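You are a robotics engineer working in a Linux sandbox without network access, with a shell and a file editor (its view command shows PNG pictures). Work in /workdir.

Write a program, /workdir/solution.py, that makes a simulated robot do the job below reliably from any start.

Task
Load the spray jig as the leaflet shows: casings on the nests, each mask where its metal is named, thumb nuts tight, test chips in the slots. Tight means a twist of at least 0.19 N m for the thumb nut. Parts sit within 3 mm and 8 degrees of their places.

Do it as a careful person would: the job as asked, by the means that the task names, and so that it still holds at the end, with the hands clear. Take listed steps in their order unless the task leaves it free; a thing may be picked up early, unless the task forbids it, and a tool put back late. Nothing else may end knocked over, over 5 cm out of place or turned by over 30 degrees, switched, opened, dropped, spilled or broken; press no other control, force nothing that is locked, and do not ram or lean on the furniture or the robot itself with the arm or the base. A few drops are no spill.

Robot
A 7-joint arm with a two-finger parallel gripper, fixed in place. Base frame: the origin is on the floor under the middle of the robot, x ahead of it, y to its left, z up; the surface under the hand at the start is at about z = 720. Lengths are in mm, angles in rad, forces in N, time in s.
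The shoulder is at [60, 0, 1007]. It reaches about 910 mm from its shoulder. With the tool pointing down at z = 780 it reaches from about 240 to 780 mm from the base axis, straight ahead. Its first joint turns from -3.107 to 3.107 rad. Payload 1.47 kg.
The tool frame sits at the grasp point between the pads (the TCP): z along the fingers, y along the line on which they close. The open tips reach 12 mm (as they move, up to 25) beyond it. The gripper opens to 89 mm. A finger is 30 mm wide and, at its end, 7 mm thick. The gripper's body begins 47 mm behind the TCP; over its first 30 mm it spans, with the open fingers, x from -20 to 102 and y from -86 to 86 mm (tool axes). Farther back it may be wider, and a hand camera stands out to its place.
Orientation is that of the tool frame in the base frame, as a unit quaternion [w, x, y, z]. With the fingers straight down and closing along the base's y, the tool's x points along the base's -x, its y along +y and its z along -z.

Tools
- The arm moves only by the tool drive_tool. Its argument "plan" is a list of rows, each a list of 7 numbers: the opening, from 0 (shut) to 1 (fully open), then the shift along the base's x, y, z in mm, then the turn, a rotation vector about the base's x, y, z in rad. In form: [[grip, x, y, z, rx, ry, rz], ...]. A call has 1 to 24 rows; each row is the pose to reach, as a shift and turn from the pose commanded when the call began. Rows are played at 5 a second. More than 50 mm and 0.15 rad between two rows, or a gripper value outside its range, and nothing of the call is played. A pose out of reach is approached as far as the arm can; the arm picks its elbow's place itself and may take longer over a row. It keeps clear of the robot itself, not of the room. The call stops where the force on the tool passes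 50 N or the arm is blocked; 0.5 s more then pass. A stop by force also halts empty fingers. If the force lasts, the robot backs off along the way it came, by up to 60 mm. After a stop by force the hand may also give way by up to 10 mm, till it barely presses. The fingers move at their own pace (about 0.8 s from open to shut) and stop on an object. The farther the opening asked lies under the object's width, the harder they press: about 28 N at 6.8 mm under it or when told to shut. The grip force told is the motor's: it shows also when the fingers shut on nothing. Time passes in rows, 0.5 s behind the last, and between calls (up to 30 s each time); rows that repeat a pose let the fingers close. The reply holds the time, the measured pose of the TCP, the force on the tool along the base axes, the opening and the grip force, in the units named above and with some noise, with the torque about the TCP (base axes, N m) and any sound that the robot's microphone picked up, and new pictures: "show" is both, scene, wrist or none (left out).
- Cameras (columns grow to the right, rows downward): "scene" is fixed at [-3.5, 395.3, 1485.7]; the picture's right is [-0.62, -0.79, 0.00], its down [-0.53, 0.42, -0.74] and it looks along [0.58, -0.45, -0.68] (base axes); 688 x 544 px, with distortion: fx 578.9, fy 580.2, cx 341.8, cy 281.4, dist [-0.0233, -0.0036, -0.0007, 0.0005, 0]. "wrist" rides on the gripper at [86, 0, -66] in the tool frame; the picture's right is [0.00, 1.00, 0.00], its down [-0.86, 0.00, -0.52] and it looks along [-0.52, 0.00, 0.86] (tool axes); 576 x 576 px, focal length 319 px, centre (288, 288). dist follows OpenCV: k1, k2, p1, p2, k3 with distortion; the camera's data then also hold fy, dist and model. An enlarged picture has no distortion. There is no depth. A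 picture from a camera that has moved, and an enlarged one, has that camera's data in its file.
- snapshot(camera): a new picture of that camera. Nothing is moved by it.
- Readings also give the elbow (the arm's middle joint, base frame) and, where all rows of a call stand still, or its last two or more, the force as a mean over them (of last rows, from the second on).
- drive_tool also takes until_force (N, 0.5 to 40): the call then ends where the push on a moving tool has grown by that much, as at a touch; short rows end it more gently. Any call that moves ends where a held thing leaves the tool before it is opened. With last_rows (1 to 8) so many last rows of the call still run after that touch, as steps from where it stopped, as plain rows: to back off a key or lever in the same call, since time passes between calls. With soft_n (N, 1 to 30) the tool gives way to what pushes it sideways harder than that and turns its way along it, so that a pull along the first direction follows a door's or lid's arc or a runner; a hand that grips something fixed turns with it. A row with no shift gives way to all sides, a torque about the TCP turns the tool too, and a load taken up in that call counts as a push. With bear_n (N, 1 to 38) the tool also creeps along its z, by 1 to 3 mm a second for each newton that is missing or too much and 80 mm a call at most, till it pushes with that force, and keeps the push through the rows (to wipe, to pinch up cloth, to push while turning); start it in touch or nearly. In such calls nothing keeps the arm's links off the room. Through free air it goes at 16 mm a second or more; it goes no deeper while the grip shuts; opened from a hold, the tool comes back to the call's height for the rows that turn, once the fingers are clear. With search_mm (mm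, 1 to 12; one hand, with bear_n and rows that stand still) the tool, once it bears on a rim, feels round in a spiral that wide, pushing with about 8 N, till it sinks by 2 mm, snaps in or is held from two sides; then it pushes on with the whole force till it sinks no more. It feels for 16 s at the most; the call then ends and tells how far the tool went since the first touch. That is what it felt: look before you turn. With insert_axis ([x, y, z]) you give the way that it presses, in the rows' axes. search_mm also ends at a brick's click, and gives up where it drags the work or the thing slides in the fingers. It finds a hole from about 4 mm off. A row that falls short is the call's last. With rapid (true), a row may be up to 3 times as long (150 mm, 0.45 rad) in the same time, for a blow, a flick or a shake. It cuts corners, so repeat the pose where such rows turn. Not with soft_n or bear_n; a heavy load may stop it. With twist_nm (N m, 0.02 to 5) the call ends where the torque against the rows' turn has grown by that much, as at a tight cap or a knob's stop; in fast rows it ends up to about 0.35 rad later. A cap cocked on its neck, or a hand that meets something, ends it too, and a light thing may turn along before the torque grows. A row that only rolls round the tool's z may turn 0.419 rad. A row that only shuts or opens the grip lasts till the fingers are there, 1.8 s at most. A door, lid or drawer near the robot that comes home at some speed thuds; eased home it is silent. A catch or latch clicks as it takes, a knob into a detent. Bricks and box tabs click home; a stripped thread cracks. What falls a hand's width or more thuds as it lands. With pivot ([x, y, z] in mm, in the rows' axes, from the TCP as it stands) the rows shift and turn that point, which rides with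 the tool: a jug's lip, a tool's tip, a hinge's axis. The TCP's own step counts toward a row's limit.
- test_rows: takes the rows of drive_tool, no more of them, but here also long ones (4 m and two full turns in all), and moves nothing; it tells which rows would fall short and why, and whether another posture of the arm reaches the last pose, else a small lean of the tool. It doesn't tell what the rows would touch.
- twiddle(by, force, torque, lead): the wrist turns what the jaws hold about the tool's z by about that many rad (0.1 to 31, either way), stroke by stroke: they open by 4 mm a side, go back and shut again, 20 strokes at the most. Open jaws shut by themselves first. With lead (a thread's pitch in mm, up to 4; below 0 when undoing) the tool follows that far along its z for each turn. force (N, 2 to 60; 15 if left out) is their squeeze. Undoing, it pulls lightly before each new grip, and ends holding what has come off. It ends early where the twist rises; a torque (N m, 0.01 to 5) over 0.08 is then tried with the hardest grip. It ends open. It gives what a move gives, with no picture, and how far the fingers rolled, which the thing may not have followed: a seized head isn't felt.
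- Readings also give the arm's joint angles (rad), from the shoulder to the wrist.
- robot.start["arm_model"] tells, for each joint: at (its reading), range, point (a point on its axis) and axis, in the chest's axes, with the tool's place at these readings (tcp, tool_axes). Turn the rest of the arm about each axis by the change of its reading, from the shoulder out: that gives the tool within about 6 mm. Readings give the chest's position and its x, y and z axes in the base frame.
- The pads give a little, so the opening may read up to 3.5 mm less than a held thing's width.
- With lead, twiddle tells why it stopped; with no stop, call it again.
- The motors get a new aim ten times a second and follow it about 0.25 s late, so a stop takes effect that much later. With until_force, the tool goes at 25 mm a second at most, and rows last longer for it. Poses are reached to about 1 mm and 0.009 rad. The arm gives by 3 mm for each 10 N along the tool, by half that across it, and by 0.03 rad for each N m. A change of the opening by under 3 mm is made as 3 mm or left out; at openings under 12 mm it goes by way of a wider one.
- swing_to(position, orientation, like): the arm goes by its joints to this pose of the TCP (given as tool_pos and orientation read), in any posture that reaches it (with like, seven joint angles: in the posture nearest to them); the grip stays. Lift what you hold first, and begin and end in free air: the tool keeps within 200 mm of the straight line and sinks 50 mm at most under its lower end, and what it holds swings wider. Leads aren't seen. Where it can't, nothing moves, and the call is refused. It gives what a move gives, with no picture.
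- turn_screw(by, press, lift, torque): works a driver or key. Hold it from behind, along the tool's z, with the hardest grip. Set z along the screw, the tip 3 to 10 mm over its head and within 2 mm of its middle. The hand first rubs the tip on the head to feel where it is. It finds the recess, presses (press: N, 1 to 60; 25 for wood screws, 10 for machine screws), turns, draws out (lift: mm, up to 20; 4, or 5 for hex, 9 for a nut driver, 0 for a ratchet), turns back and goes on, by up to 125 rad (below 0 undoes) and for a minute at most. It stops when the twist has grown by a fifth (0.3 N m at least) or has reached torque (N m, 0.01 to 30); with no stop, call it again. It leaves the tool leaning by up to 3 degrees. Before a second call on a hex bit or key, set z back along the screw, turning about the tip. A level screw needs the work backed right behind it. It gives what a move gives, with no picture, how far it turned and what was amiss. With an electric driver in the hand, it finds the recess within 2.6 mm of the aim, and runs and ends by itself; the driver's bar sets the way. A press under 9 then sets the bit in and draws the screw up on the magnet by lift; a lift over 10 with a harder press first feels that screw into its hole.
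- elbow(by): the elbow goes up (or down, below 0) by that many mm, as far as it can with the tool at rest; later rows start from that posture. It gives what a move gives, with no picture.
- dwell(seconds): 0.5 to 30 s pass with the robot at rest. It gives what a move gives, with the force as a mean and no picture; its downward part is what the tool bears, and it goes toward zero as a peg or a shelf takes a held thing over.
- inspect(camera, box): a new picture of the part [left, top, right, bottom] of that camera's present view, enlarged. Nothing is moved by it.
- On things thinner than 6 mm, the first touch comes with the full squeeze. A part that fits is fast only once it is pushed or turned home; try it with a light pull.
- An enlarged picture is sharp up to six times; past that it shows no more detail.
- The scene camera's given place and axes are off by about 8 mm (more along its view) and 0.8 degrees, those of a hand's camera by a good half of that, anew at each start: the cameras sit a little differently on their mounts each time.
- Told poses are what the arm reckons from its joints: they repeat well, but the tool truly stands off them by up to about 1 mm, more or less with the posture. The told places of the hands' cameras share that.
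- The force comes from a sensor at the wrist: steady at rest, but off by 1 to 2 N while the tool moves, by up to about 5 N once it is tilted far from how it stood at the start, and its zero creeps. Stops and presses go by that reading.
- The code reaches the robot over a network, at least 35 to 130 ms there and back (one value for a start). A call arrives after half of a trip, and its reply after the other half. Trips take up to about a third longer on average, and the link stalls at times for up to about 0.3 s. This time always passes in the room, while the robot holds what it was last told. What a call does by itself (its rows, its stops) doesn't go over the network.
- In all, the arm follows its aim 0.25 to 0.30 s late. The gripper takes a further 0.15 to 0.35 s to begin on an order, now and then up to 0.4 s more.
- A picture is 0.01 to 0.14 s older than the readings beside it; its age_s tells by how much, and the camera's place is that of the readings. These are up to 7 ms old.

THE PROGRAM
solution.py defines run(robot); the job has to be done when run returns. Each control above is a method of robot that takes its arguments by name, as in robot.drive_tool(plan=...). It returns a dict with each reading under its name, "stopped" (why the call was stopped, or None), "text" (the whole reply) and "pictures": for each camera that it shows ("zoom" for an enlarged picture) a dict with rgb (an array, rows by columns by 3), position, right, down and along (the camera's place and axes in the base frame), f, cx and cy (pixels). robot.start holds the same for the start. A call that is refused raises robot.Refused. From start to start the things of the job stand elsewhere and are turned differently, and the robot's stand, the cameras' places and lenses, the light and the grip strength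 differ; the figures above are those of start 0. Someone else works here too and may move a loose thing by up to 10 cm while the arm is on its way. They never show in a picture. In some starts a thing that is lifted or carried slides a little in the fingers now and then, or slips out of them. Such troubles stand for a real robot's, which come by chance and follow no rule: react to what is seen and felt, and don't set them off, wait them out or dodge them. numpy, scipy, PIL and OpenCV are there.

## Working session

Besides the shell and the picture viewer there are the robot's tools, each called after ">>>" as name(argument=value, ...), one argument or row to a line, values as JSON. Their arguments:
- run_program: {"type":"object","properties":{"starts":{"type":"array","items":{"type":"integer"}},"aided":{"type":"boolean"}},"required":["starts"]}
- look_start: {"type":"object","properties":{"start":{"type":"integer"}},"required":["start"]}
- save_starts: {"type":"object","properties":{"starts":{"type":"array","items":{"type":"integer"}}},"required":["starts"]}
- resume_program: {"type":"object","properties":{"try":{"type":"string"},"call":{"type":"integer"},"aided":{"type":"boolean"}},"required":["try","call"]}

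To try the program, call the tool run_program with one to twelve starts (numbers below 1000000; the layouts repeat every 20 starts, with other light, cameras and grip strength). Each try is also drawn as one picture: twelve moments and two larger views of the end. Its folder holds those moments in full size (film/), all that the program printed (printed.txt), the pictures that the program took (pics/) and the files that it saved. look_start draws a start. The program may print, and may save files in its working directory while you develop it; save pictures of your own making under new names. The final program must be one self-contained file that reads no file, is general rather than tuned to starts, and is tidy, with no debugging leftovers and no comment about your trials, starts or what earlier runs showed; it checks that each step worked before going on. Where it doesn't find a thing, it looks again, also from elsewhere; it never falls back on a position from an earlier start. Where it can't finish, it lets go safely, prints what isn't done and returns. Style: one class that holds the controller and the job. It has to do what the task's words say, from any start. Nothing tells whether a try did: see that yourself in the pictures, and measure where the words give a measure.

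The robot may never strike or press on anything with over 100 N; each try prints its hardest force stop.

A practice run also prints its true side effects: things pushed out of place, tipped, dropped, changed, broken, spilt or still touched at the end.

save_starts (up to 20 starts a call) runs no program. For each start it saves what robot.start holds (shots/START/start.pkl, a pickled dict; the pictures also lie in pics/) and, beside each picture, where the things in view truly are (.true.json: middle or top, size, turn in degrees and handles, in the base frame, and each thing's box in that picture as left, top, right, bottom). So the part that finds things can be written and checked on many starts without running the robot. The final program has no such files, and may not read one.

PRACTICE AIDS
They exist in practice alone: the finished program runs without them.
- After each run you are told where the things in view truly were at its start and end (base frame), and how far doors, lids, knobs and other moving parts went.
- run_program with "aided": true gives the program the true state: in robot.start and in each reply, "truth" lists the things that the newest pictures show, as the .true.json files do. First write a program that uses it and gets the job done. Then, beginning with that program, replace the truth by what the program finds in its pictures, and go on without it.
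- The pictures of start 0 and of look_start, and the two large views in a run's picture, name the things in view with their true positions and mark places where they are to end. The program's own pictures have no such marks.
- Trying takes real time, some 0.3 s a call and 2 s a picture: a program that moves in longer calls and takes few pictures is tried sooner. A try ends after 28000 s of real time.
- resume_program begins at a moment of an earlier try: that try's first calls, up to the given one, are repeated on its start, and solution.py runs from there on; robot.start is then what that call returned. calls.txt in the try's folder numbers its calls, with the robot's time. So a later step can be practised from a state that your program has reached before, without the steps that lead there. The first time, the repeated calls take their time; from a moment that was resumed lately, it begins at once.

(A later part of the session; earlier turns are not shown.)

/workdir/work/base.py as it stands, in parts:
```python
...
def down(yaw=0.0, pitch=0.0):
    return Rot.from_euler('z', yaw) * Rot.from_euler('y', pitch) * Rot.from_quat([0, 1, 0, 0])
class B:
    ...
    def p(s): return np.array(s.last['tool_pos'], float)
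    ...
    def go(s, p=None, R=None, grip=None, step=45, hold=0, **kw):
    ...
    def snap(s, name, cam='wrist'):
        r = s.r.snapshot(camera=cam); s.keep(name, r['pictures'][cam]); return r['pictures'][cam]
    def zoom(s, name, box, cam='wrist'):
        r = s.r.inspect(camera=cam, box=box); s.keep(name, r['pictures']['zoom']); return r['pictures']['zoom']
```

```bash
cd /workdir; ls runs/002_start0 runs/002_start0/pics; cat runs/002_start0/calls.txt | head -30; cat runs/002_start0/pics/*zoom.json
```

```text
runs/002_start0:
calls.txt
cas.pkl
casz.pkl
chip.pkl
chipz.pkl
film
film.png
jig0.pkl
jig1.pkl
jig1z.pkl
jig2.pkl
jig2z.pkl
leaf.pkl
leafz.pkl
mask.pkl
nut.pkl
nutz.pkl
pics
printed.txt
sc.pkl
solution.py

runs/002_start0/pics:
000_scene.json
000_scene.png
000_wrist.json
000_wrist.png
002_wrist.json
002_wrist.png
003_zoom.json
003_zoom.png
005_wrist.json
005_wrist.png
008_wrist.json
008_wrist.png
009_zoom.json
009_zoom.png
011_wrist.json
011_wrist.png
012_zoom.json
012_zoom.png
016_wrist.json
016_wrist.png
017_zoom.json
017_zoom.png
019_wrist.json
019_wrist.png
020_zoom.json
020_zoom.png
024_wrist.json
024_wrist.png
026_wrist.json
026_wrist.png
027_zoom.json
027_zoom.png
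029_scene.json
029_scene.png
1 2.4 s drive_tool
2 2.5 s snapshot
3 2.5 s inspect
4 3.9 s drive_tool
5 4.0 s snapshot
6 5.1 s drive_tool
7 5.2 s snapshot
8 5.2 s inspect
9 6.8 s drive_tool
10 6.8 s snapshot
11 6.9 s inspect
12 8.3 s drive_tool
13 10.7 s drive_tool
14 10.7 s snapshot
15 10.8 s inspect
16 12.8 s drive_tool
17 12.8 s snapshot
18 12.9 s inspect
19 15.5 s drive_tool
20 17.9 s drive_tool
21 17.9 s snapshot
22 19.8 s drive_tool
23 19.9 s snapshot
24 19.9 s inspect
25 21.1 s drive_tool
26 21.2 s snapshot
{"position": [492.1, -105.7, 967.4], "right": [0.0026, 1.0, 0.0024], "down": [0.5028, -0.0034, 0.8644], "along": [0.8644, -0.001, -0.5028], "f": 488.2, "cx": 288.0, "cy": 288.0, "age_s": 0.025}{"position": [538.4, -106.9, 897.0], "right": [-0.0044, 1.0, 0.0014], "down": [0.8583, 0.0031, 0.5132], "along": [0.5132, 0.0035, -0.8583], "f": 917.7, "cx": 288.0, "cy": 288.0, "age_s": 0.047}{"position": [615.0, -105.4, 925.5], "right": [0.0061, 1.0, -0.0032], "down": [0.9894, -0.0055, 0.145], "along": [0.145, -0.004, -0.9894], "f": 764.8, "cx": 288.0, "cy": 288.0, "age_s": 0.045}{"position": [553.8, 218.5, 897.3], "right": [-0.0031, 1.0, -0.0005], "down": [0.8581, 0.0029, 0.5135], "along": [0.5135, 0.0012, -0.8581], "f": 917.7, "cx": 288.0, "cy": 288.0, "age_s": 0.044}{"position": [424.3, 253.3, 896.9], "right": [0.0087, 1.0, 0.0005], "down": [0.8537, -0.0077, 0.5207], "along": [0.5207, -0.0042, -0.8537], "f": 764.8, "cx": 288.0, "cy": 240.0, "age_s": 0.036}{"position": [453.6, -379.0, 867.7], "right": [-0.0021, 1.0, -0.0056], "down": [0.8569, 0.0047, 0.5155], "along": [0.5155, -0.0037, -0.8569], "f": 1311.1, "cx": 288.0, "cy": 288.0, "age_s": 0.048}
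```

View /workdir/runs/002_start0/pics/003_zoom.png

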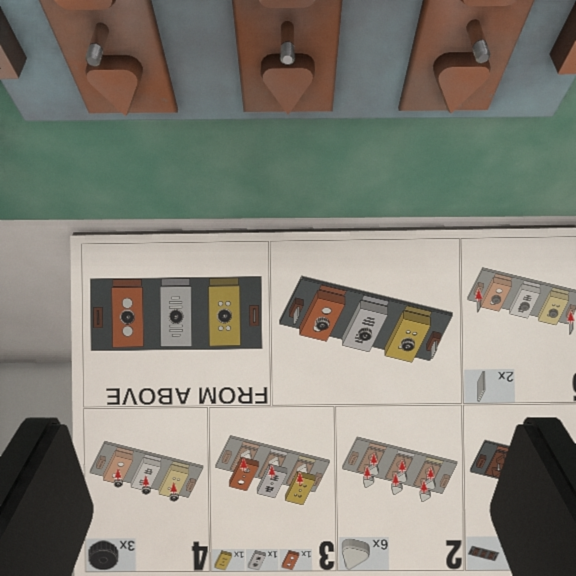

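View /workdir/runs/002_start0/pics/008_wrist.png

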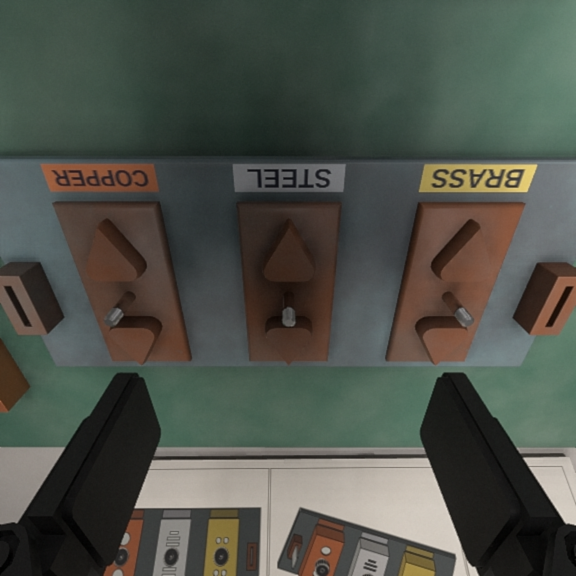

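View /workdir/runs/002_start0/pics/009_zoom.png

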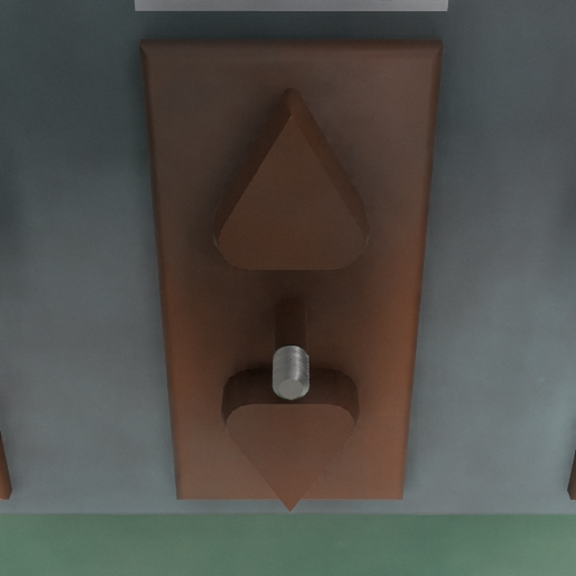

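View /workdir/runs/002_start0/pics/012_zoom.png

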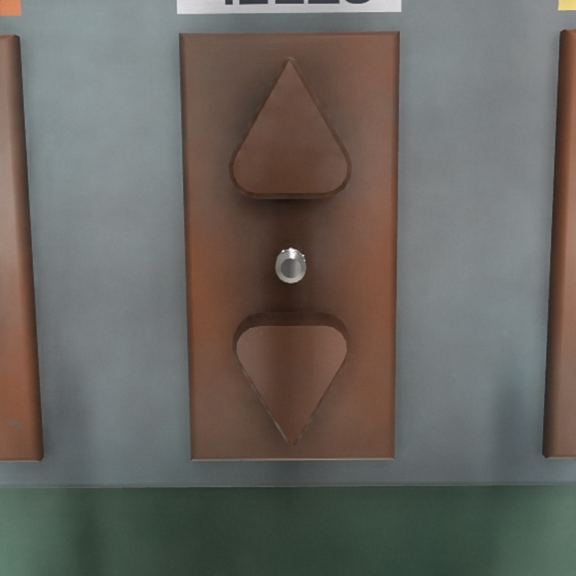

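View /workdir/runs/002_start0/pics/016_wrist.png

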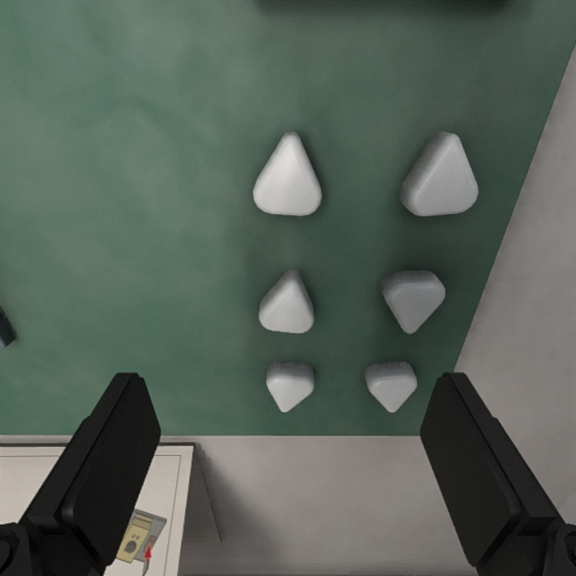

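View /workdir/runs/002_start0/pics/017_zoom.png

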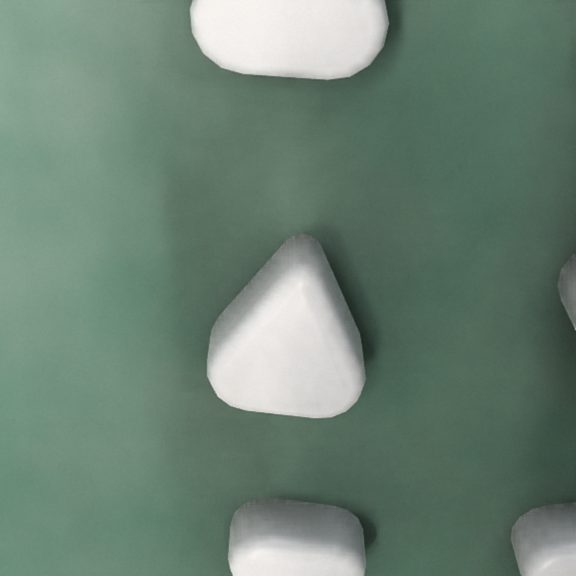

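View /workdir/runs/002_start0/pics/020_zoom.png

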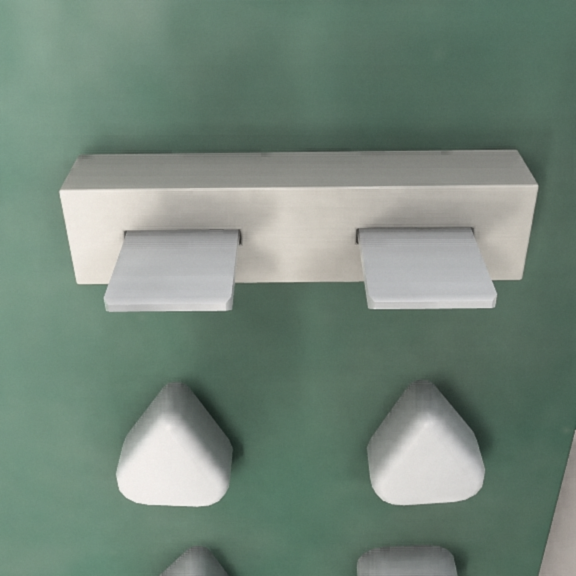

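View /workdir/runs/002_start0/pics/024_wrist.png

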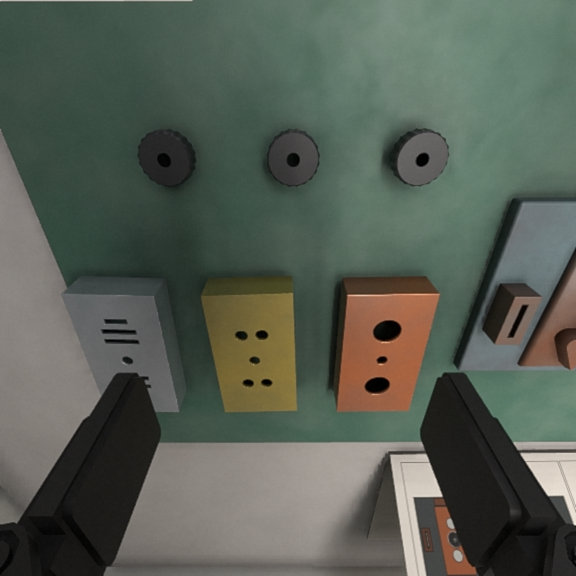

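View /workdir/runs/002_start0/film.png

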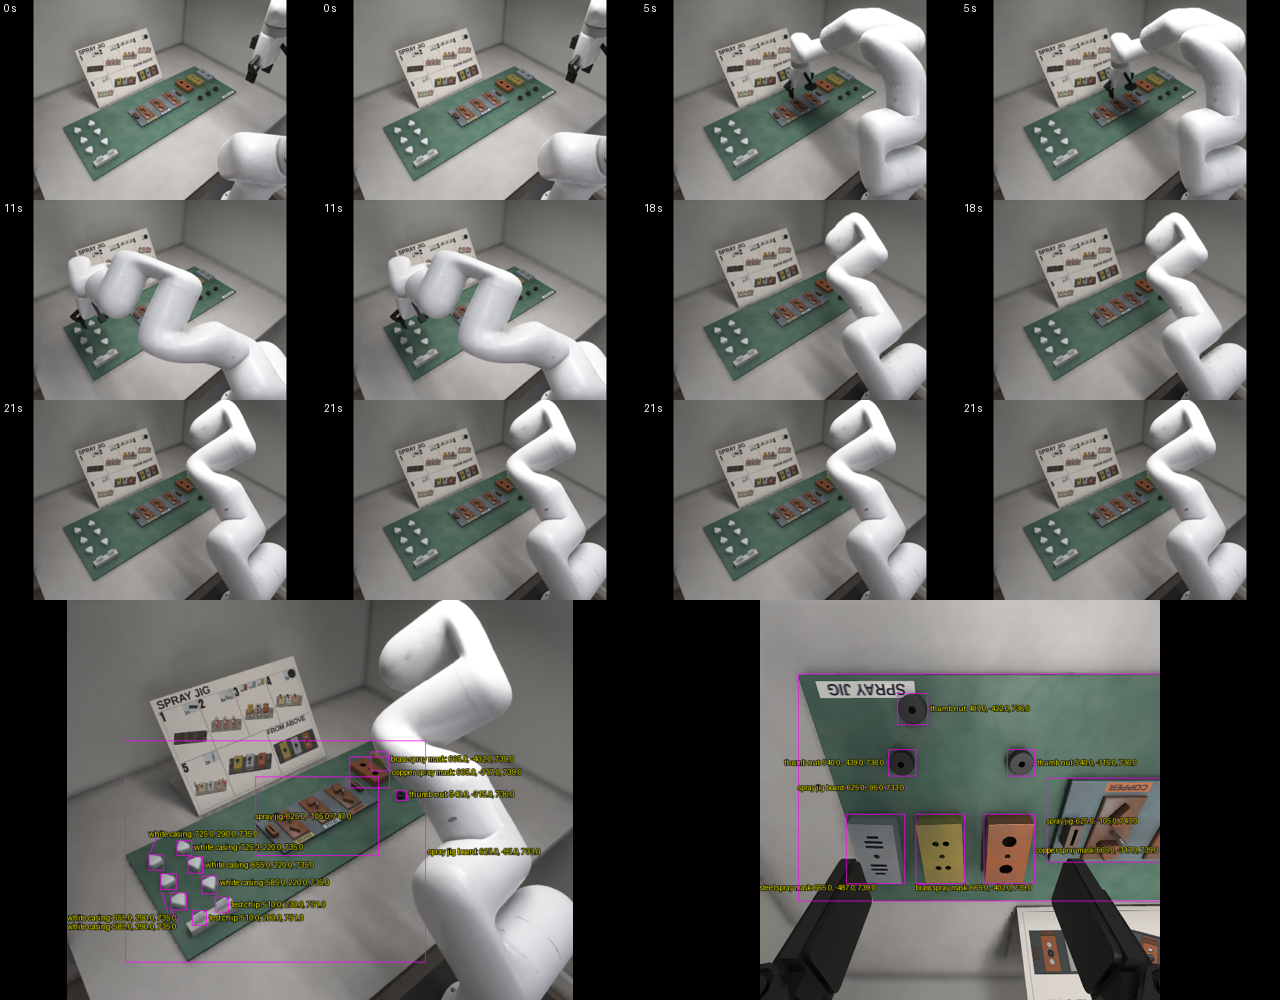

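```bash
cd /workdir; python3 -c "
import pickle
for s in range(20):
    d=pickle.load(open(f'shots/{s}/start.pkl','rb')); print(s,d['tool_pos'],d['joint angles'],d['opening'])
"
cat work/base.py > solution.py; cat >> solution.py <<'EOF'
def aim(b, target, yaw, lean, dist):
    R = down(yaw, lean)
    along = R.apply([-0.516, 0, 0.856])
    cam = np.array(target) - along * dist
    b.go(cam - R.apply([86, 0, -66]), R, hold=1)
def run(robot):
    b = B(robot)
    b.go([600, -105, 950], down(0, -0.6))
    b.snap('leaf')
    b.zoom('leafz1', [130, 230, 300, 400])
    b.zoom('leafz2', [280, 230, 450, 400])
    b.zoom('leafz3', [200, 330, 400, 530])
    b.go([560, -105, 950], down(0.5, 0))
    J = [625, -105, 740]
    k = 0
    for yaw, lean, dist in [(0.6,0,220),(1.2,0,220),(1.57,0,200),(2.2,0,220),(2.7,0.2,220),(3.14,0,200),(3.14,0.52,200),(3.14,-0.2,220),(3.6,0.3,220),(4.1,0,220),(4.71,0,200),(5.2,0,220)]:
        aim(b, J, yaw, lean, dist)
        b.snap('c%02d' % k)
        b.zoom('z%02d' % k, [188,188,388,388])
        k += 1
    b.go([600, -105, 900], down(4.0, 0))
    aim(b, [625, 30, 745], 3.14, 0.52, 170); b.zoom('slot0', [228,228,348,348])
    aim(b, [625, 30, 745], 3.14, 0.0, 170); b.zoom('slot1', [228,228,348,348])
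    aim(b, [625, 30, 745], 1.57, -0.2, 190); b.zoom('slot2', [228,228,348,348])
    b.go([600, 100, 900], down(2.5, 0))
    k = 0
    for yaw, lean, dist in [(3.14,0.52,170),(3.14,0,160),(3.14,-0.25,190),(2.3,0,160),(1.57,0,160),(1.57,-0.25,190)]:
        aim(b, [585, 220, 735], yaw, lean, dist); b.zoom('cas%d' % k, [228,228,348,348]); k += 1
    b.go([560, 200, 860], down(3.14, 0))
    b.go([591, 220, 800], down(3.14, 0), grip=0.6, hold=3)
    b.snap('pre')
    b.go([591, 220, 755], down(3.14, 0), hold=1)
    b.snap('pre2')
    b.go([591, 220, 720], down(3.14, 0), grip=0.6, until_force=4, step=5)
    print(b.last['text'])
    b.go(b.p + [0,0,10], down(3.14, 0), grip=0.6)
    b.snap('pre3')
    b.go(grip=0.25, hold=4)
    b.snap('held0')
    b.go(b.p + [0,0,60])
    b.snap('held1')
    b.zoom('held1z', [208,320,368,480])
    b.go([500, 200, 950], down(3.14, 0))
    b.snap('sc', 'scene')
EOF
```

```text
0 [271.5, -268.3, 1054.1] [-0.812, -0.471, -0.073, 2.238, -0.035, 1.374, 2.272] 88.9
1 [431.0, -169.3, 1010.8] [-0.653, -0.237, 0.202, 2.159, 0.051, 1.216, 2.67] 88.8
2 [436.1, -296.5, 1069.9] [-0.667, 0.0, 0.0, 1.745, 0.0, 1.398, 2.473] 88.8
3 [460.1, 53.2, 1063.1] [1.564, -0.712, -1.03, 1.991, -0.595, 1.569, -2.473] 88.9
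4 [454.8, -86.3, 1020.6] [-1.712, -0.827, 1.093, 2.091, 0.712, 1.529, 2.309] 88.8
5 [499.0, -190.0, 989.3] [-0.264, 0.016, -0.147, 1.958, 0.002, 1.168, 2.731] 88.8
6 [396.1, -252.2, 1057.9] [-0.682, -0.197, 0.033, 1.99, 0.009, 1.353, 2.492] 88.8
7 [361.6, 149.8, 993.0] [1.058, -0.546, -0.501, 2.405, -0.267, 1.237, -2.433] 88.8
8 [462.2, -24.9, 975.9] [1.461, 1.07, -1.995, 2.168, 0.927, 1.6, 2.314] 88.8
9 [424.0, 324.4, 1032.4] [0.688, 0.028, 0.042, 1.82, -0.002, 1.293, -2.416] 88.8
10 [425.8, -196.5, 1072.9] [-0.733, -0.222, 0.211, 1.965, 0.047, 1.393, 2.609] 88.9
11 [445.9, 124.4, 979.7] [1.646, -0.618, -1.117, 2.204, -0.572, 1.288, -2.351] 88.9
12 [406.9, 345.7, 1055.3] [0.775, 0.035, 0.009, 1.747, 0.0, 1.361, -2.358] 88.8
13 [321.6, 274.3, 973.1] [0.806, -0.305, 0.002, 2.335, 0.002, 1.112, -2.335] 88.7
14 [442.1, 174.8, 976.2] [1.201, -0.227, -0.721, 2.194, -0.166, 1.126, -2.576] 88.8
15 [428.4, 181.8, 1072.0] [1.215, -0.3, -0.646, 1.979, -0.182, 1.408, -2.52] 88.7
16 [282.4, -289.1, 973.6] [-0.888, -0.358, -0.024, 2.381, -0.01, 1.119, 2.234] 88.9
17 [443.7, -132.2, 989.8] [-1.834, -0.843, 1.145, 2.155, 0.752, 1.461, 2.176] 88.9
18 [406.8, -346.0, 1048.1] [-0.923, 0.033, 0.141, 1.77, -0.003, 1.337, 2.365] 88.8
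19 [452.4, 97.2, 1018.4] [1.655, -0.719, -1.082, 2.108, -0.625, 1.45, -2.356] 88.8
```

>>> run_program(
  starts=[0],
)

```text
start 0: the program ran to its end; ended at 62 s after 77 calls; force stops 0; side effects: spray shell5 is still touched; picture: runs/003_start0/film.png
truly, at the start (base frame, mm): white casing middle [725.0, 290.0, 735.0], turned -82.0 degrees; white casing middle [725.0, 220.0, 735.0], turned -100.0 degrees; white casing middle [655.0, 290.0, 735.0], turned -87.0 degrees; white casing middle [655.0, 220.0, 735.0], turned 82.0 degrees; white casing middle [585.0, 290.0, 735.0], turned 95.0 degrees; white casing middle [585.0, 220.0, 735.0], turned 86.0 degrees; brass spray mask middle [665.0, -402.0, 739.0], turned -88.0 degrees; steel spray mask middle [665.0, -487.0, 739.0], turned -92.0 degrees; copper spray mask middle [665.0, -317.0, 739.0], turned -89.0 degrees; test chip middle [510.0, 280.0, 751.0], turned -90.0 degrees; test chip middle [510.0, 230.0, 751.0], turned -90.0 degrees; thumb nut middle [540.0, -315.0, 736.0], turned -90.0 degrees; thumb nut middle [540.0, -377.0, 736.0], turned -90.0 degrees; thumb nut middle [540.0, -439.0, 736.0], turned -90.0 degrees
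truly, at the end (base frame, mm): white casing middle [725.0, 290.0, 735.0], turned -82.0 degrees; white casing middle [725.0, 220.0, 735.0], turned -100.0 degrees; white casing middle [655.0, 290.0, 735.0], turned -87.0 degrees; white casing middle [655.0, 220.0, 735.0], turned 82.0 degrees; white casing middle [585.0, 290.0, 735.0], turned 95.0 degrees; white casing middle [493.0, 202.0, 926.0], turned 81.0 degrees; brass spray mask middle [665.0, -402.0, 739.0], turned -88.0 degrees; steel spray mask middle [665.0, -487.0, 739.0], turned -92.0 degrees; copper spray mask middle [665.0, -317.0, 739.0], turned -89.0 degrees; test chip middle [510.0, 280.0, 751.0], turned -90.0 degrees; test chip middle [510.0, 230.0, 751.0], turned -90.0 degrees; thumb nut middle [540.0, -315.0, 736.0], turned -90.0 degrees; thumb nut middle [540.0, -377.0, 736.0], turned -90.0 degrees; thumb nut middle [540.0, -439.0, 736.0], turned -90.0 degrees; spray jig board middle [625.0, -95.0, 733.0], turned -90.0 degrees; spray jig middle [625.0, -105.0, 747.0], turned -90.0 degrees
0.0] T [0.0, -0.02, 0.01] op 88.9 0.1 st None t 45.5 elb [257.2, 25.1, 1228.9]
go [585.  223.4 806. ] -> [585.9, 223.7, 806.5] [-0.001, 0.708, -0.706, -0.003] F [-0.1, -0.1, 0.0] T [0.02, -0.01, 0.0] op 88.9 0.1 st None t 47.6 elb [253.1, 43.1, 1230.1]
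go [585.  184.4 825.7] -> [584.5, 184.2, 825.7] [0.085, -0.702, 0.702, 0.085] F [0.0, 0.0, 0.5] T [-0.02, -0.01, 0.0] op 88.9 0.0 st None t 48.8 elb [234.1, 0.2, 1248.8]
go [560. 200. 860.] -> [559.7, 200.5, 859.3] [0.0, 1.0, -0.002, -0.003] F [-0.6, -0.5, -0.1] T [0.05, -0.06, 0.01] op 88.9 0.1 st None t 51.9 elb [224.1, -3.0, 1255.0]
go [591. 220. 800.] -> [591.3, 220.0, 799.7] [-0.001, 1.0, -0.001, 0.001] F [-0.1, -0.2, 0.1] T [0.04, -0.01, 0.0] op 52.9 0.1 st None t 53.6 elb [271.9, 7.1, 1216.1]
go [591. 220. 755.] -> [590.6, 220.1, 754.9] [-0.001, 1.0, -0.001, 0.0] F [-0.2, -0.1, 0.2] T [0.01, -0.04, -0.01] op 52.9 0.1 st None t 54.6 elb [289.1, 10.9, 1197.0]
go [591. 220. 720.] -> [590.4, 219.7, 750.7] [0.0, 1.0, -0.001, 0.0] F [-0.4, -0.5, 0.8] T [0.01, -0.02, -0.01] op 53.3 0.3 st stopped in row 3: the force on the tool changed by as much as was asked; the commanded pose now lies on the row's line, as far along as the tool got t 55.8 elb [290.0, 12.0, 1196.1]
clock: 55.8
tool_pos: [590.4, 219.7, 750.7]
orientation: [0.0, 1.0, -0.001, 0.0]
contact_force: [-0.4, -0.5, 0.8]
ft_torque: [0.01, -0.02, -0.01]
opening: 53.3
gripper_force: 0.3
joint angles: [-0.061, 0.726, 0.517, 1.777, -0.49, 0.77, 0.707]
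elbow: [290.0, 12.0, 1196.1]
joints allow a turn about the tool's z of: [3.142, -4.014]
chest position: [-0.2, 0.0, 1007.1]
chest axes: [[1.0, 0.0, 0.0], [0.0, 1.0, 0.0], [0.0, 0.0, 1.0]]
stopped in row 3: the force on the tool changed by as much as was asked; the commanded pose now lies on the row's line, as far along as the tool got
go [590.4 219.7 760.7] -> [590.6, 220.4, 760.3] [-0.001, 1.0, -0.001, 0.001] F [-0.2, -0.2, 0.0] T [0.05, -0.04, 0.0] op 52.9 0.0 st None t 56.6 elb [286.0, 11.0, 1200.0]
go [590.6 220.4 760.3] -> [590.7, 220.1, 760.3] [0.003, 1.0, -0.001, -0.002] F [-0.2, -0.1, 0.0] T [0.02, -0.03, 0.01] op 31.3 23.5 st None t 58.7 elb [287.1, 12.1, 1198.9]
go [590.7 220.1 820.3] -> [590.7, 220.1, 820.7] [0.003, 1.0, -0.001, -0.002] F [-0.2, -0.1, 0.0] T [0.03, -0.04, -0.01] op 31.3 24.2 st None t 59.9 elb [264.0, 10.2, 1224.1]
go [500. 200. 950.] -> [499.7, 199.8, 949.1] [0.0, 1.0, -0.001, 0.002] F [-0.3, -0.3, 0.0] T [0.05, -0.04, 0.01] op 31.3 23.5 st None t 61.4 elb [129.0, 16.0, 1296.0]
```

```bash
cd /workdir; cat > work/mont.py <<'EOF'
import sys, pickle, numpy as np, cv2, os
def load(p):
    if p.endswith('.png'): return cv2.imread(p)[:,:,::-1]
    return pickle.load(open(p,'rb'))['rgb']
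def mont(ims, cols=3, size=None):
    if size: ims=[cv2.resize(i,(size,int(size*i.shape[0]/i.shape[1])),interpolation=cv2.INTER_AREA) for i in ims]
    h=max(i.shape[0] for i in ims); w=max(i.shape[1] for i in ims)
    rows=(len(ims)+cols-1)//cols
    M=np.zeros((rows*h,cols*w,3),np.uint8)
    for k,i in enumerate(ims):
        if i.ndim==2: i=np.dstack([i]*3)
        M[k//cols*h:k//cols*h+i.shape[0],k%cols*w:k%cols*w+i.shape[1]]=i
    return M
if __name__=='__main__':
    d=sys.argv[1]; cols=int(sys.argv[2]); size=int(sys.argv[3]) or None
    ims=[load(os.path.join(d,n if '.' in n else n+'.pkl')) for n in sys.argv[4:]]
    cv2.imwrite('/workdir/work/v.png',mont(ims,cols,size)[:,:,::-1])
EOF
python3 work/mont.py runs/003_start0 3 0 leafz1 leafz2 leafz3; python3 -c "
import cv2; i=cv2.imread('/workdir/work/v.png'); cv2.imwrite('/workdir/work/v1.png',i[::-1,::-1])"
python3 work/mont.py runs/003_start0 3 480 pre pre3 held0 held1 held1z slot0 slot1 slot2 cas0; head -32 runs/003_start0/printed.txt | cut -c1-220
```

```text
go [ 600. -105.  950.] -> [600.2, -105.0, 949.6] [0.295, 0.001, 0.955, 0.001] F [-0.3, 0.5, 0.2] T [-0.06, -0.03, -0.05] op 88.9 0.0 st None t 2.5 elb [113.1, -10.0, 1299.9]
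go [ 560. -105.  950.] -> [559.7, -104.9, 949.8] [0.0, -0.247, 0.969, 0.0] F [0.5, 0.0, -0.1] T [0.0, 0.05, 0.0] op 88.9 0.0 st None t 4.7 elb [151.9, -29.8, 1288.9]
go [ 602.3 -120.5  862.3] -> [602.1, -120.4, 862.8] [0.002, -0.297, 0.955, 0.001] F [-0.1, 0.0, 0.1] T [0.01, -0.01, 0.0] op 88.9 0.1 st None t 6.2 elb [212.1, -56.1, 1256.9]
go [ 615.  -130.6  862.3] -> [615.4, -131.2, 862.4] [-0.002, -0.564, 0.826, -0.002] F [-0.2, -0.1, 0.0] T [0.01, -0.03, 0.01] op 88.9 0.0 st None t 8.1 elb [220.9, -72.8, 1247.1]
go [ 625.  -122.2  845.2] -> [624.5, -122.1, 844.6] [0.001, -0.707, 0.708, 0.0] F [-0.2, -0.1, 0.0] T [0.02, -0.03, 0.0] op 88.9 0.0 st None t 9.7 elb [231.0, -80.8, 1237.0]
go [ 641.2 -127.2  862.3] -> [641.4, -127.3, 863.1] [0.0, 0.891, -0.453, 0.0] F [-0.1, -0.1, -0.1] T [0.0, -0.01, -0.01] op 88.9 0.1 st None t 11.6 elb [236.0, -95.9, 1227.0]
go [ 627.4 -106.1  865.3] -> [627.3, -106.0, 865.1] [0.024, 0.971, -0.216, 0.097] F [0.1, 0.0, -0.1] T [0.0, 0.0, 0.0] op 88.9 0.0 st None t 13.3 elb [197.9, -80.9, 1258.0]
go [ 642.2 -105.   845.2] -> [642.8, -104.6, 845.2] [-0.003, 1.0, -0.002, 0.001] F [-0.2, 0.0, 0.0] T [0.0, -0.02, 0.0] op 88.9 0.2 st None t 15.1 elb [238.2, -113.9, 1216.1]
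go [ 587.7 -104.9  839.8] -> [587.6, -104.5, 839.5] [0.001, 0.967, -0.001, 0.256] F [0.0, 1.0, 0.0] T [-0.11, 0.0, -0.07] op 88.9 0.0 st None t 16.8 elb [161.0, -88.0, 1273.1]
go [ 676.3 -105.1  854.4] -> [676.3, -105.7, 854.0] [-0.002, 0.995, -0.001, -0.1] F [0.1, -0.4, 0.1] T [0.06, 0.0, -0.01] op 88.9 0.1 st None t 18.9 elb [302.0, -94.9, 1152.0]
go [ 616.2 -109.4  865. ] -> [615.7, -109.0, 865.9] [-0.031, 0.963, 0.224, 0.146] F [0.0, 0.4, 0.0] T [-0.06, -0.01, -0.02] op 88.9 0.0 st None t 20.8 elb [168.0, -134.2, 1249.9]
go [640.8 -82.5 862.3] -> [640.8, -83.4, 861.7] [0.0, 0.888, 0.46, -0.002] F [0.0, -0.1, 0.0] T [0.03, -0.01, 0.0] op 88.9 0.2 st None t 22.8 elb [232.9, -127.1, 1212.8]
go [625.  -87.8 845.2] -> [625.1, -86.8, 845.3] [0.001, 0.706, 0.708, 0.002] F [0.0, -0.1, 0.1] T [0.01, -0.01, 0.01] op 88.9 0.1 st None t 24.7 elb [222.2, -149.1, 1207.0]
go [612.1 -80.7 862.3] -> [612.3, -81.6, 863.0] [0.0, 0.518, 0.855, -0.001] F [0.0, -0.1, -0.1] T [0.02, -0.01, 0.01] op 88.9 0.1 st None t 26.4 elb [208.1, -156.1, 1212.0]
go [ 600. -105.  900.] -> [599.4, -104.8, 899.5] [-0.001, 0.909, 0.418, 0.001] F [-0.1, 0.0, 0.0] T [0.0, -0.01, 0.0] op 88.9 0.2 st None t 29.0 elb [188.1, -119.9, 1247.0]
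go [587.   30.1 814.9] -> [587.0, 30.6, 815.1] [-0.001, 0.966, 0.0, 0.258] F [-0.5, 0.5, -0.4] T [-0.06, -0.07, -0.04] op 88.9 0.1 st None t 31.4 elb [195.9, -13.0, 1271.0]
go [626.7  30.  824.5] -> [627.0, 30.4, 824.3] [0.002, 1.0, -0.001, -0.001] F [-0.2, 0.1, -0.1] T [-0.01, -0.03, 0.0] op 88.9 0.0 st None t 33.0 elb [249.0, -57.0, 1229.9]
go [625.   -1.  837.3] -> [625.3, -2.0, 837.5] [0.072, -0.703, 0.704, 0.072] F [0.2, 0.0, 0.2] T [-0.01, 0.02, 0.0] op 88.9 0.1 st None t 36.3 elb [237.0, -51.9, 1241.1]
go [600. 100. 900.] -> [600.2, 99.9, 899.3] [-0.001, 0.95, -0.313, 0.001] F [-0.1, -0.3, -0.3] T [0.05, -0.02, 0.0] op 88.9 0.1 st None t 38.4 elb [209.0, -13.8, 1264.1]
go [547.  220.1 804.9] -> [546.8, 221.1, 805.7] [-0.002, 0.966, -0.005, 0.258] F [-0.4, 0.7, -0.1] T [-0.07, -0.06, -0.04] op 88.9 0.1 st None t 40.4 elb [202.0, 31.0, 1267.3]
go [581.6 220.  806. ] -> [581.9, 219.4, 805.7] [0.001, 1.0, 0.001, -0.001] F [-0.2, -0.2, -0.2] T [0.03, -0.03, 0.01] op 88.9 0.1 st None t 42.0 elb [266.2, 2.9, 1222.0]
go [620.6 219.9 825.7] -> [620.5, 219.9, 825.7] [0.0, 0.992, 0.0, -0.125] F [0.2, -0.5, -0.1] T [0.07, 0.03, -0.02] op 88.9 0.0 st None t 43.3 elb [314.9, 23.0, 1159.0]
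go [582.7 222.6 806. ] -> [582.1, 221.9, 805.9] [0.0, 0.912, -0.411, 0.003] F [-0.1, 0.0, 0.0] T [0.0, -0.02, 0.01] op 88.9 0.1 st None t 45.5 elb [257.2, 25.1, 1228.9]
go [585.  223.4 806. ] -> [585.9, 223.7, 806.5] [-0.001, 0.708, -0.706, -0.003] F [-0.1, -0.1, 0.0] T [0.02, -0.01, 0.0] op 88.9 0.1 st None t 47.6 elb [253.1, 43.1, 1230.1]
go [585.  184.4 825.7] -> [584.5, 184.2, 825.7] [0.085, -0.702, 0.702, 0.085] F [0.0, 0.0, 0.5] T [-0.02, -0.01, 0.0] op 88.9 0.0 st None t 48.8 elb [234.1, 0.2, 1248.8]
go [560. 200. 860.] -> [559.7, 200.5, 859.3] [0.0, 1.0, -0.002, -0.003] F [-0.6, -0.5, -0.1] T [0.05, -0.06, 0.01] op 88.9 0.1 st None t 51.9 elb [224.1, -3.0, 1255.0]
go [591. 220. 800.] -> [591.3, 220.0, 799.7] [-0.001, 1.0, -0.001, 0.001] F [-0.1, -0.2, 0.1] T [0.04, -0.01, 0.0] op 52.9 0.1 st None t 53.6 elb [271.9, 7.1, 1216.1]
go [591. 220. 755.] -> [590.6, 220.1, 754.9] [-0.001, 1.0, -0.001, 0.0] F [-0.2, -0.1, 0.2] T [0.01, -0.04, -0.01] op 52.9 0.1 st None t 54.6 elb [289.1, 10.9, 1197.0]
go [591. 220. 720.] -> [590.4, 219.7, 750.7] [0.0, 1.0, -0.001, 0.0] F [-0.4, -0.5, 0.8] T [0.01, -0.02, -0.01] op 53.3 0.3 st stopped in row 3: the force on the tool changed by as much as was asked; the commanded pose n
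clock: 55.8
tool_pos: [590.4, 219.7, 750.7]
orientation: [0.0, 1.0, -0.001, 0.0]
```

View /workdir/work/v1.png

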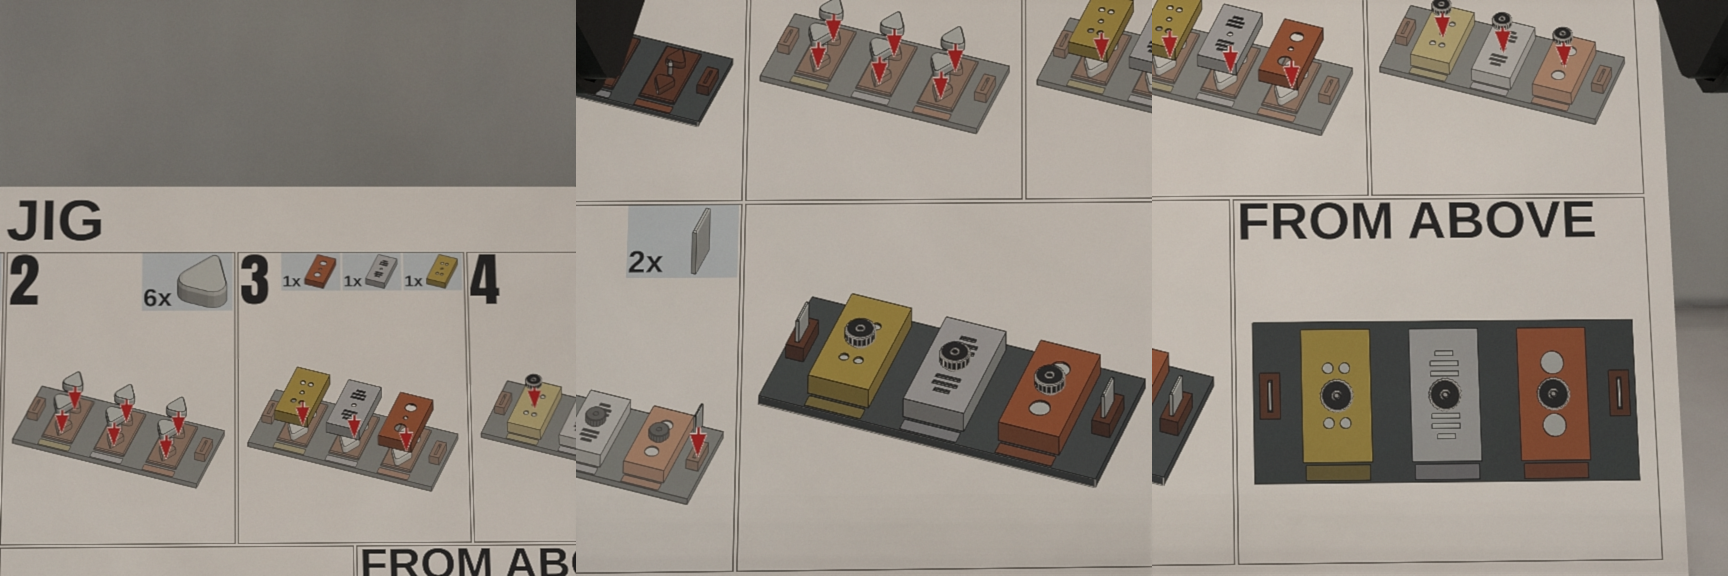

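View /workdir/work/v.png

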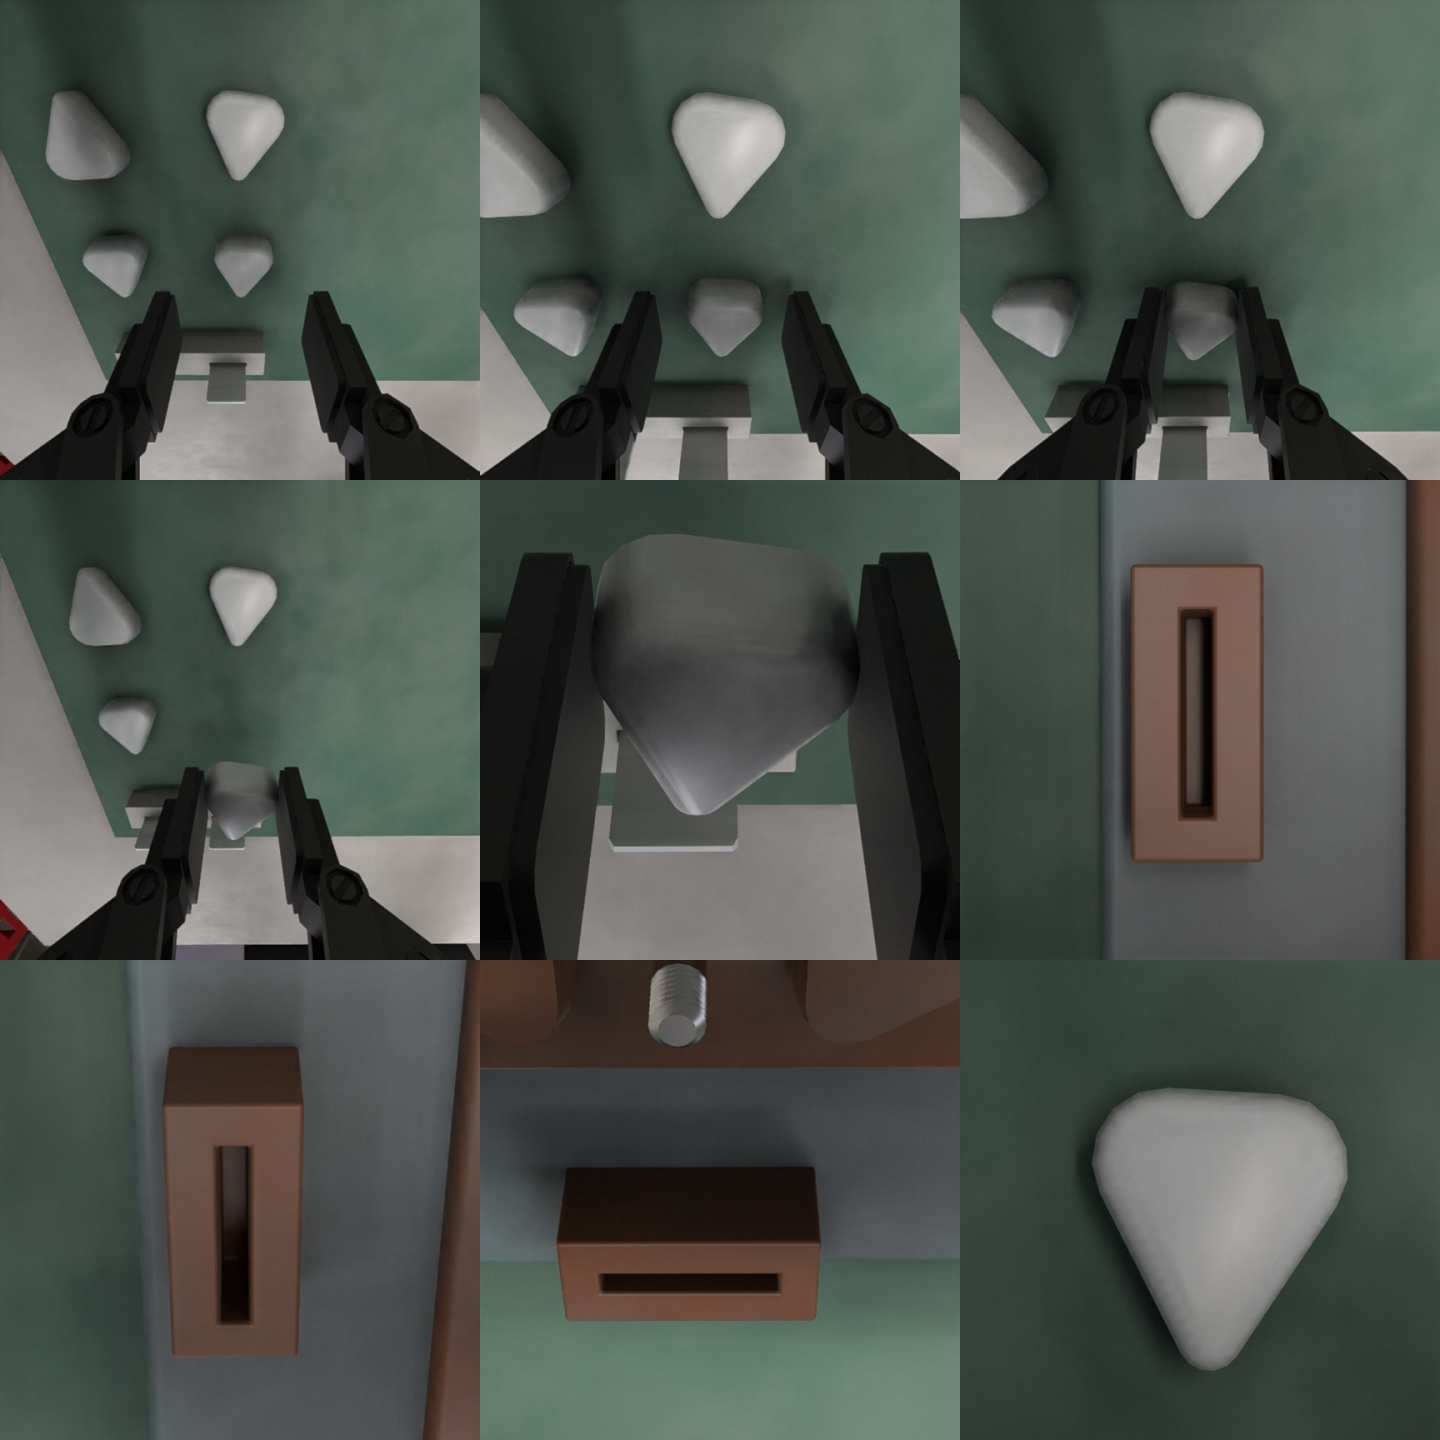

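```bash
cd /workdir; cat > work/ba.py <<'EOF'
import pickle, numpy as np, cv2, sys, time
from scipy.spatial.transform import Rotation as Rot
from scipy.optimize import least_squares
def L(d,n): return pickle.load(open(f'{d}/{n}.pkl','rb'))
def axes(p):
    A=np.array([p['right'],p['down'],p['along']]).T
    u,_,vt=np.linalg.svd(A); return u@vt
def cam(p,x):
    A=axes(p); return p['position']+A@x[:3], A@Rot.from_rotvec(x[3:6]).as_matrix(), p['f']*(1+x[6])
def rays(p,x,uv):
    c,A,f=cam(p,x); d=np.c_[(uv[:,0]-p['cx']+OFF)/f,(uv[:,1]-p['cy']+OFF)/f,np.ones(len(uv))]@A.T
    return c,d/np.linalg.norm(d,axis=1)[:,None]
OFF=0.5
def match(P):
    sift=cv2.SIFT_create(1500,contrastThreshold=0.02)
    F=[]
    for p in P:
        g=cv2.cvtColor(p['rgb'],cv2.COLOR_RGB2GRAY)
        k,d=sift.detectAndCompute(g,None); F.append((np.array([q.pt for q in k])-0.25,d))
    M=[]
    for i in range(len(P)):
        for j in range(i+1,len(P)):
            if F[i][1] is None or F[j][1] is None: continue
            m=cv2.BFMatcher().knnMatch(F[i][1],F[j][1],k=2)
            m=[a for a,b in m if a.distance<0.75*b.distance]
            if len(m)<5: continue
            a=F[i][0][[q.queryIdx for q in m]]; b=F[j][0][[q.trainIdx for q in m]]
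            X=[]
            for p,uv in ((P[i],a),(P[j],b)):
                c,d=rays(p,np.zeros(7),uv); X.append(c+d*((733-c[2])/d[:,2])[:,None])
            ok=(np.linalg.norm(X[0]-X[1],axis=1)<20)&(np.abs(X[0][:,0]-625)<170)
            if ok.sum()>=4: M.append((i,j,a[ok],b[ok]))
    return M
def res(x,P,M):
    out=[]
    for i,j,a,b in M:
        c1,d1=rays(P[i],x,a); c2,d2=rays(P[j],x,b)
        n=np.cross(d1,d2); s=np.linalg.norm(n,axis=1)
        out.append(n@(c2-c1)/np.maximum(s,0.05))
    return np.concatenate(out)
if __name__=='__main__':
    d=sys.argv[1]
    P=[L(d,'c%02d'%k) for k in range(12)]+[L(d,'z%02d'%k) for k in range(12)]
    M=match(P); print(len(M),sum(len(m[2]) for m in M))
    for free in (6,7):
        r=least_squares(lambda x:res(np.r_[x,np.zeros(7-free)],P,M),np.zeros(free),loss='cauchy',f_scale=0.3)
        print(np.round(r.x,4),np.median(np.abs(r.fun)))
    np.save(d+'/x.npy',np.r_[r.x])
EOF
python3 work/ba.py runs/003_start0; python3 work/mont.py runs/003_start0 4 400 z02 z05 z06 z07 c02 c05 c06 c10
```

```text
239 6052
[ 7.7200e-02 -3.8429e+00  8.2183e+00  6.0000e-04 -5.1000e-03  1.0000e-04] 0.1690167955788472
[ 6.9100e-02 -3.9165e+00  8.1409e+00  2.0000e-04 -5.0000e-03  1.0000e-04
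  4.1000e-03] 0.16793798257591616
```

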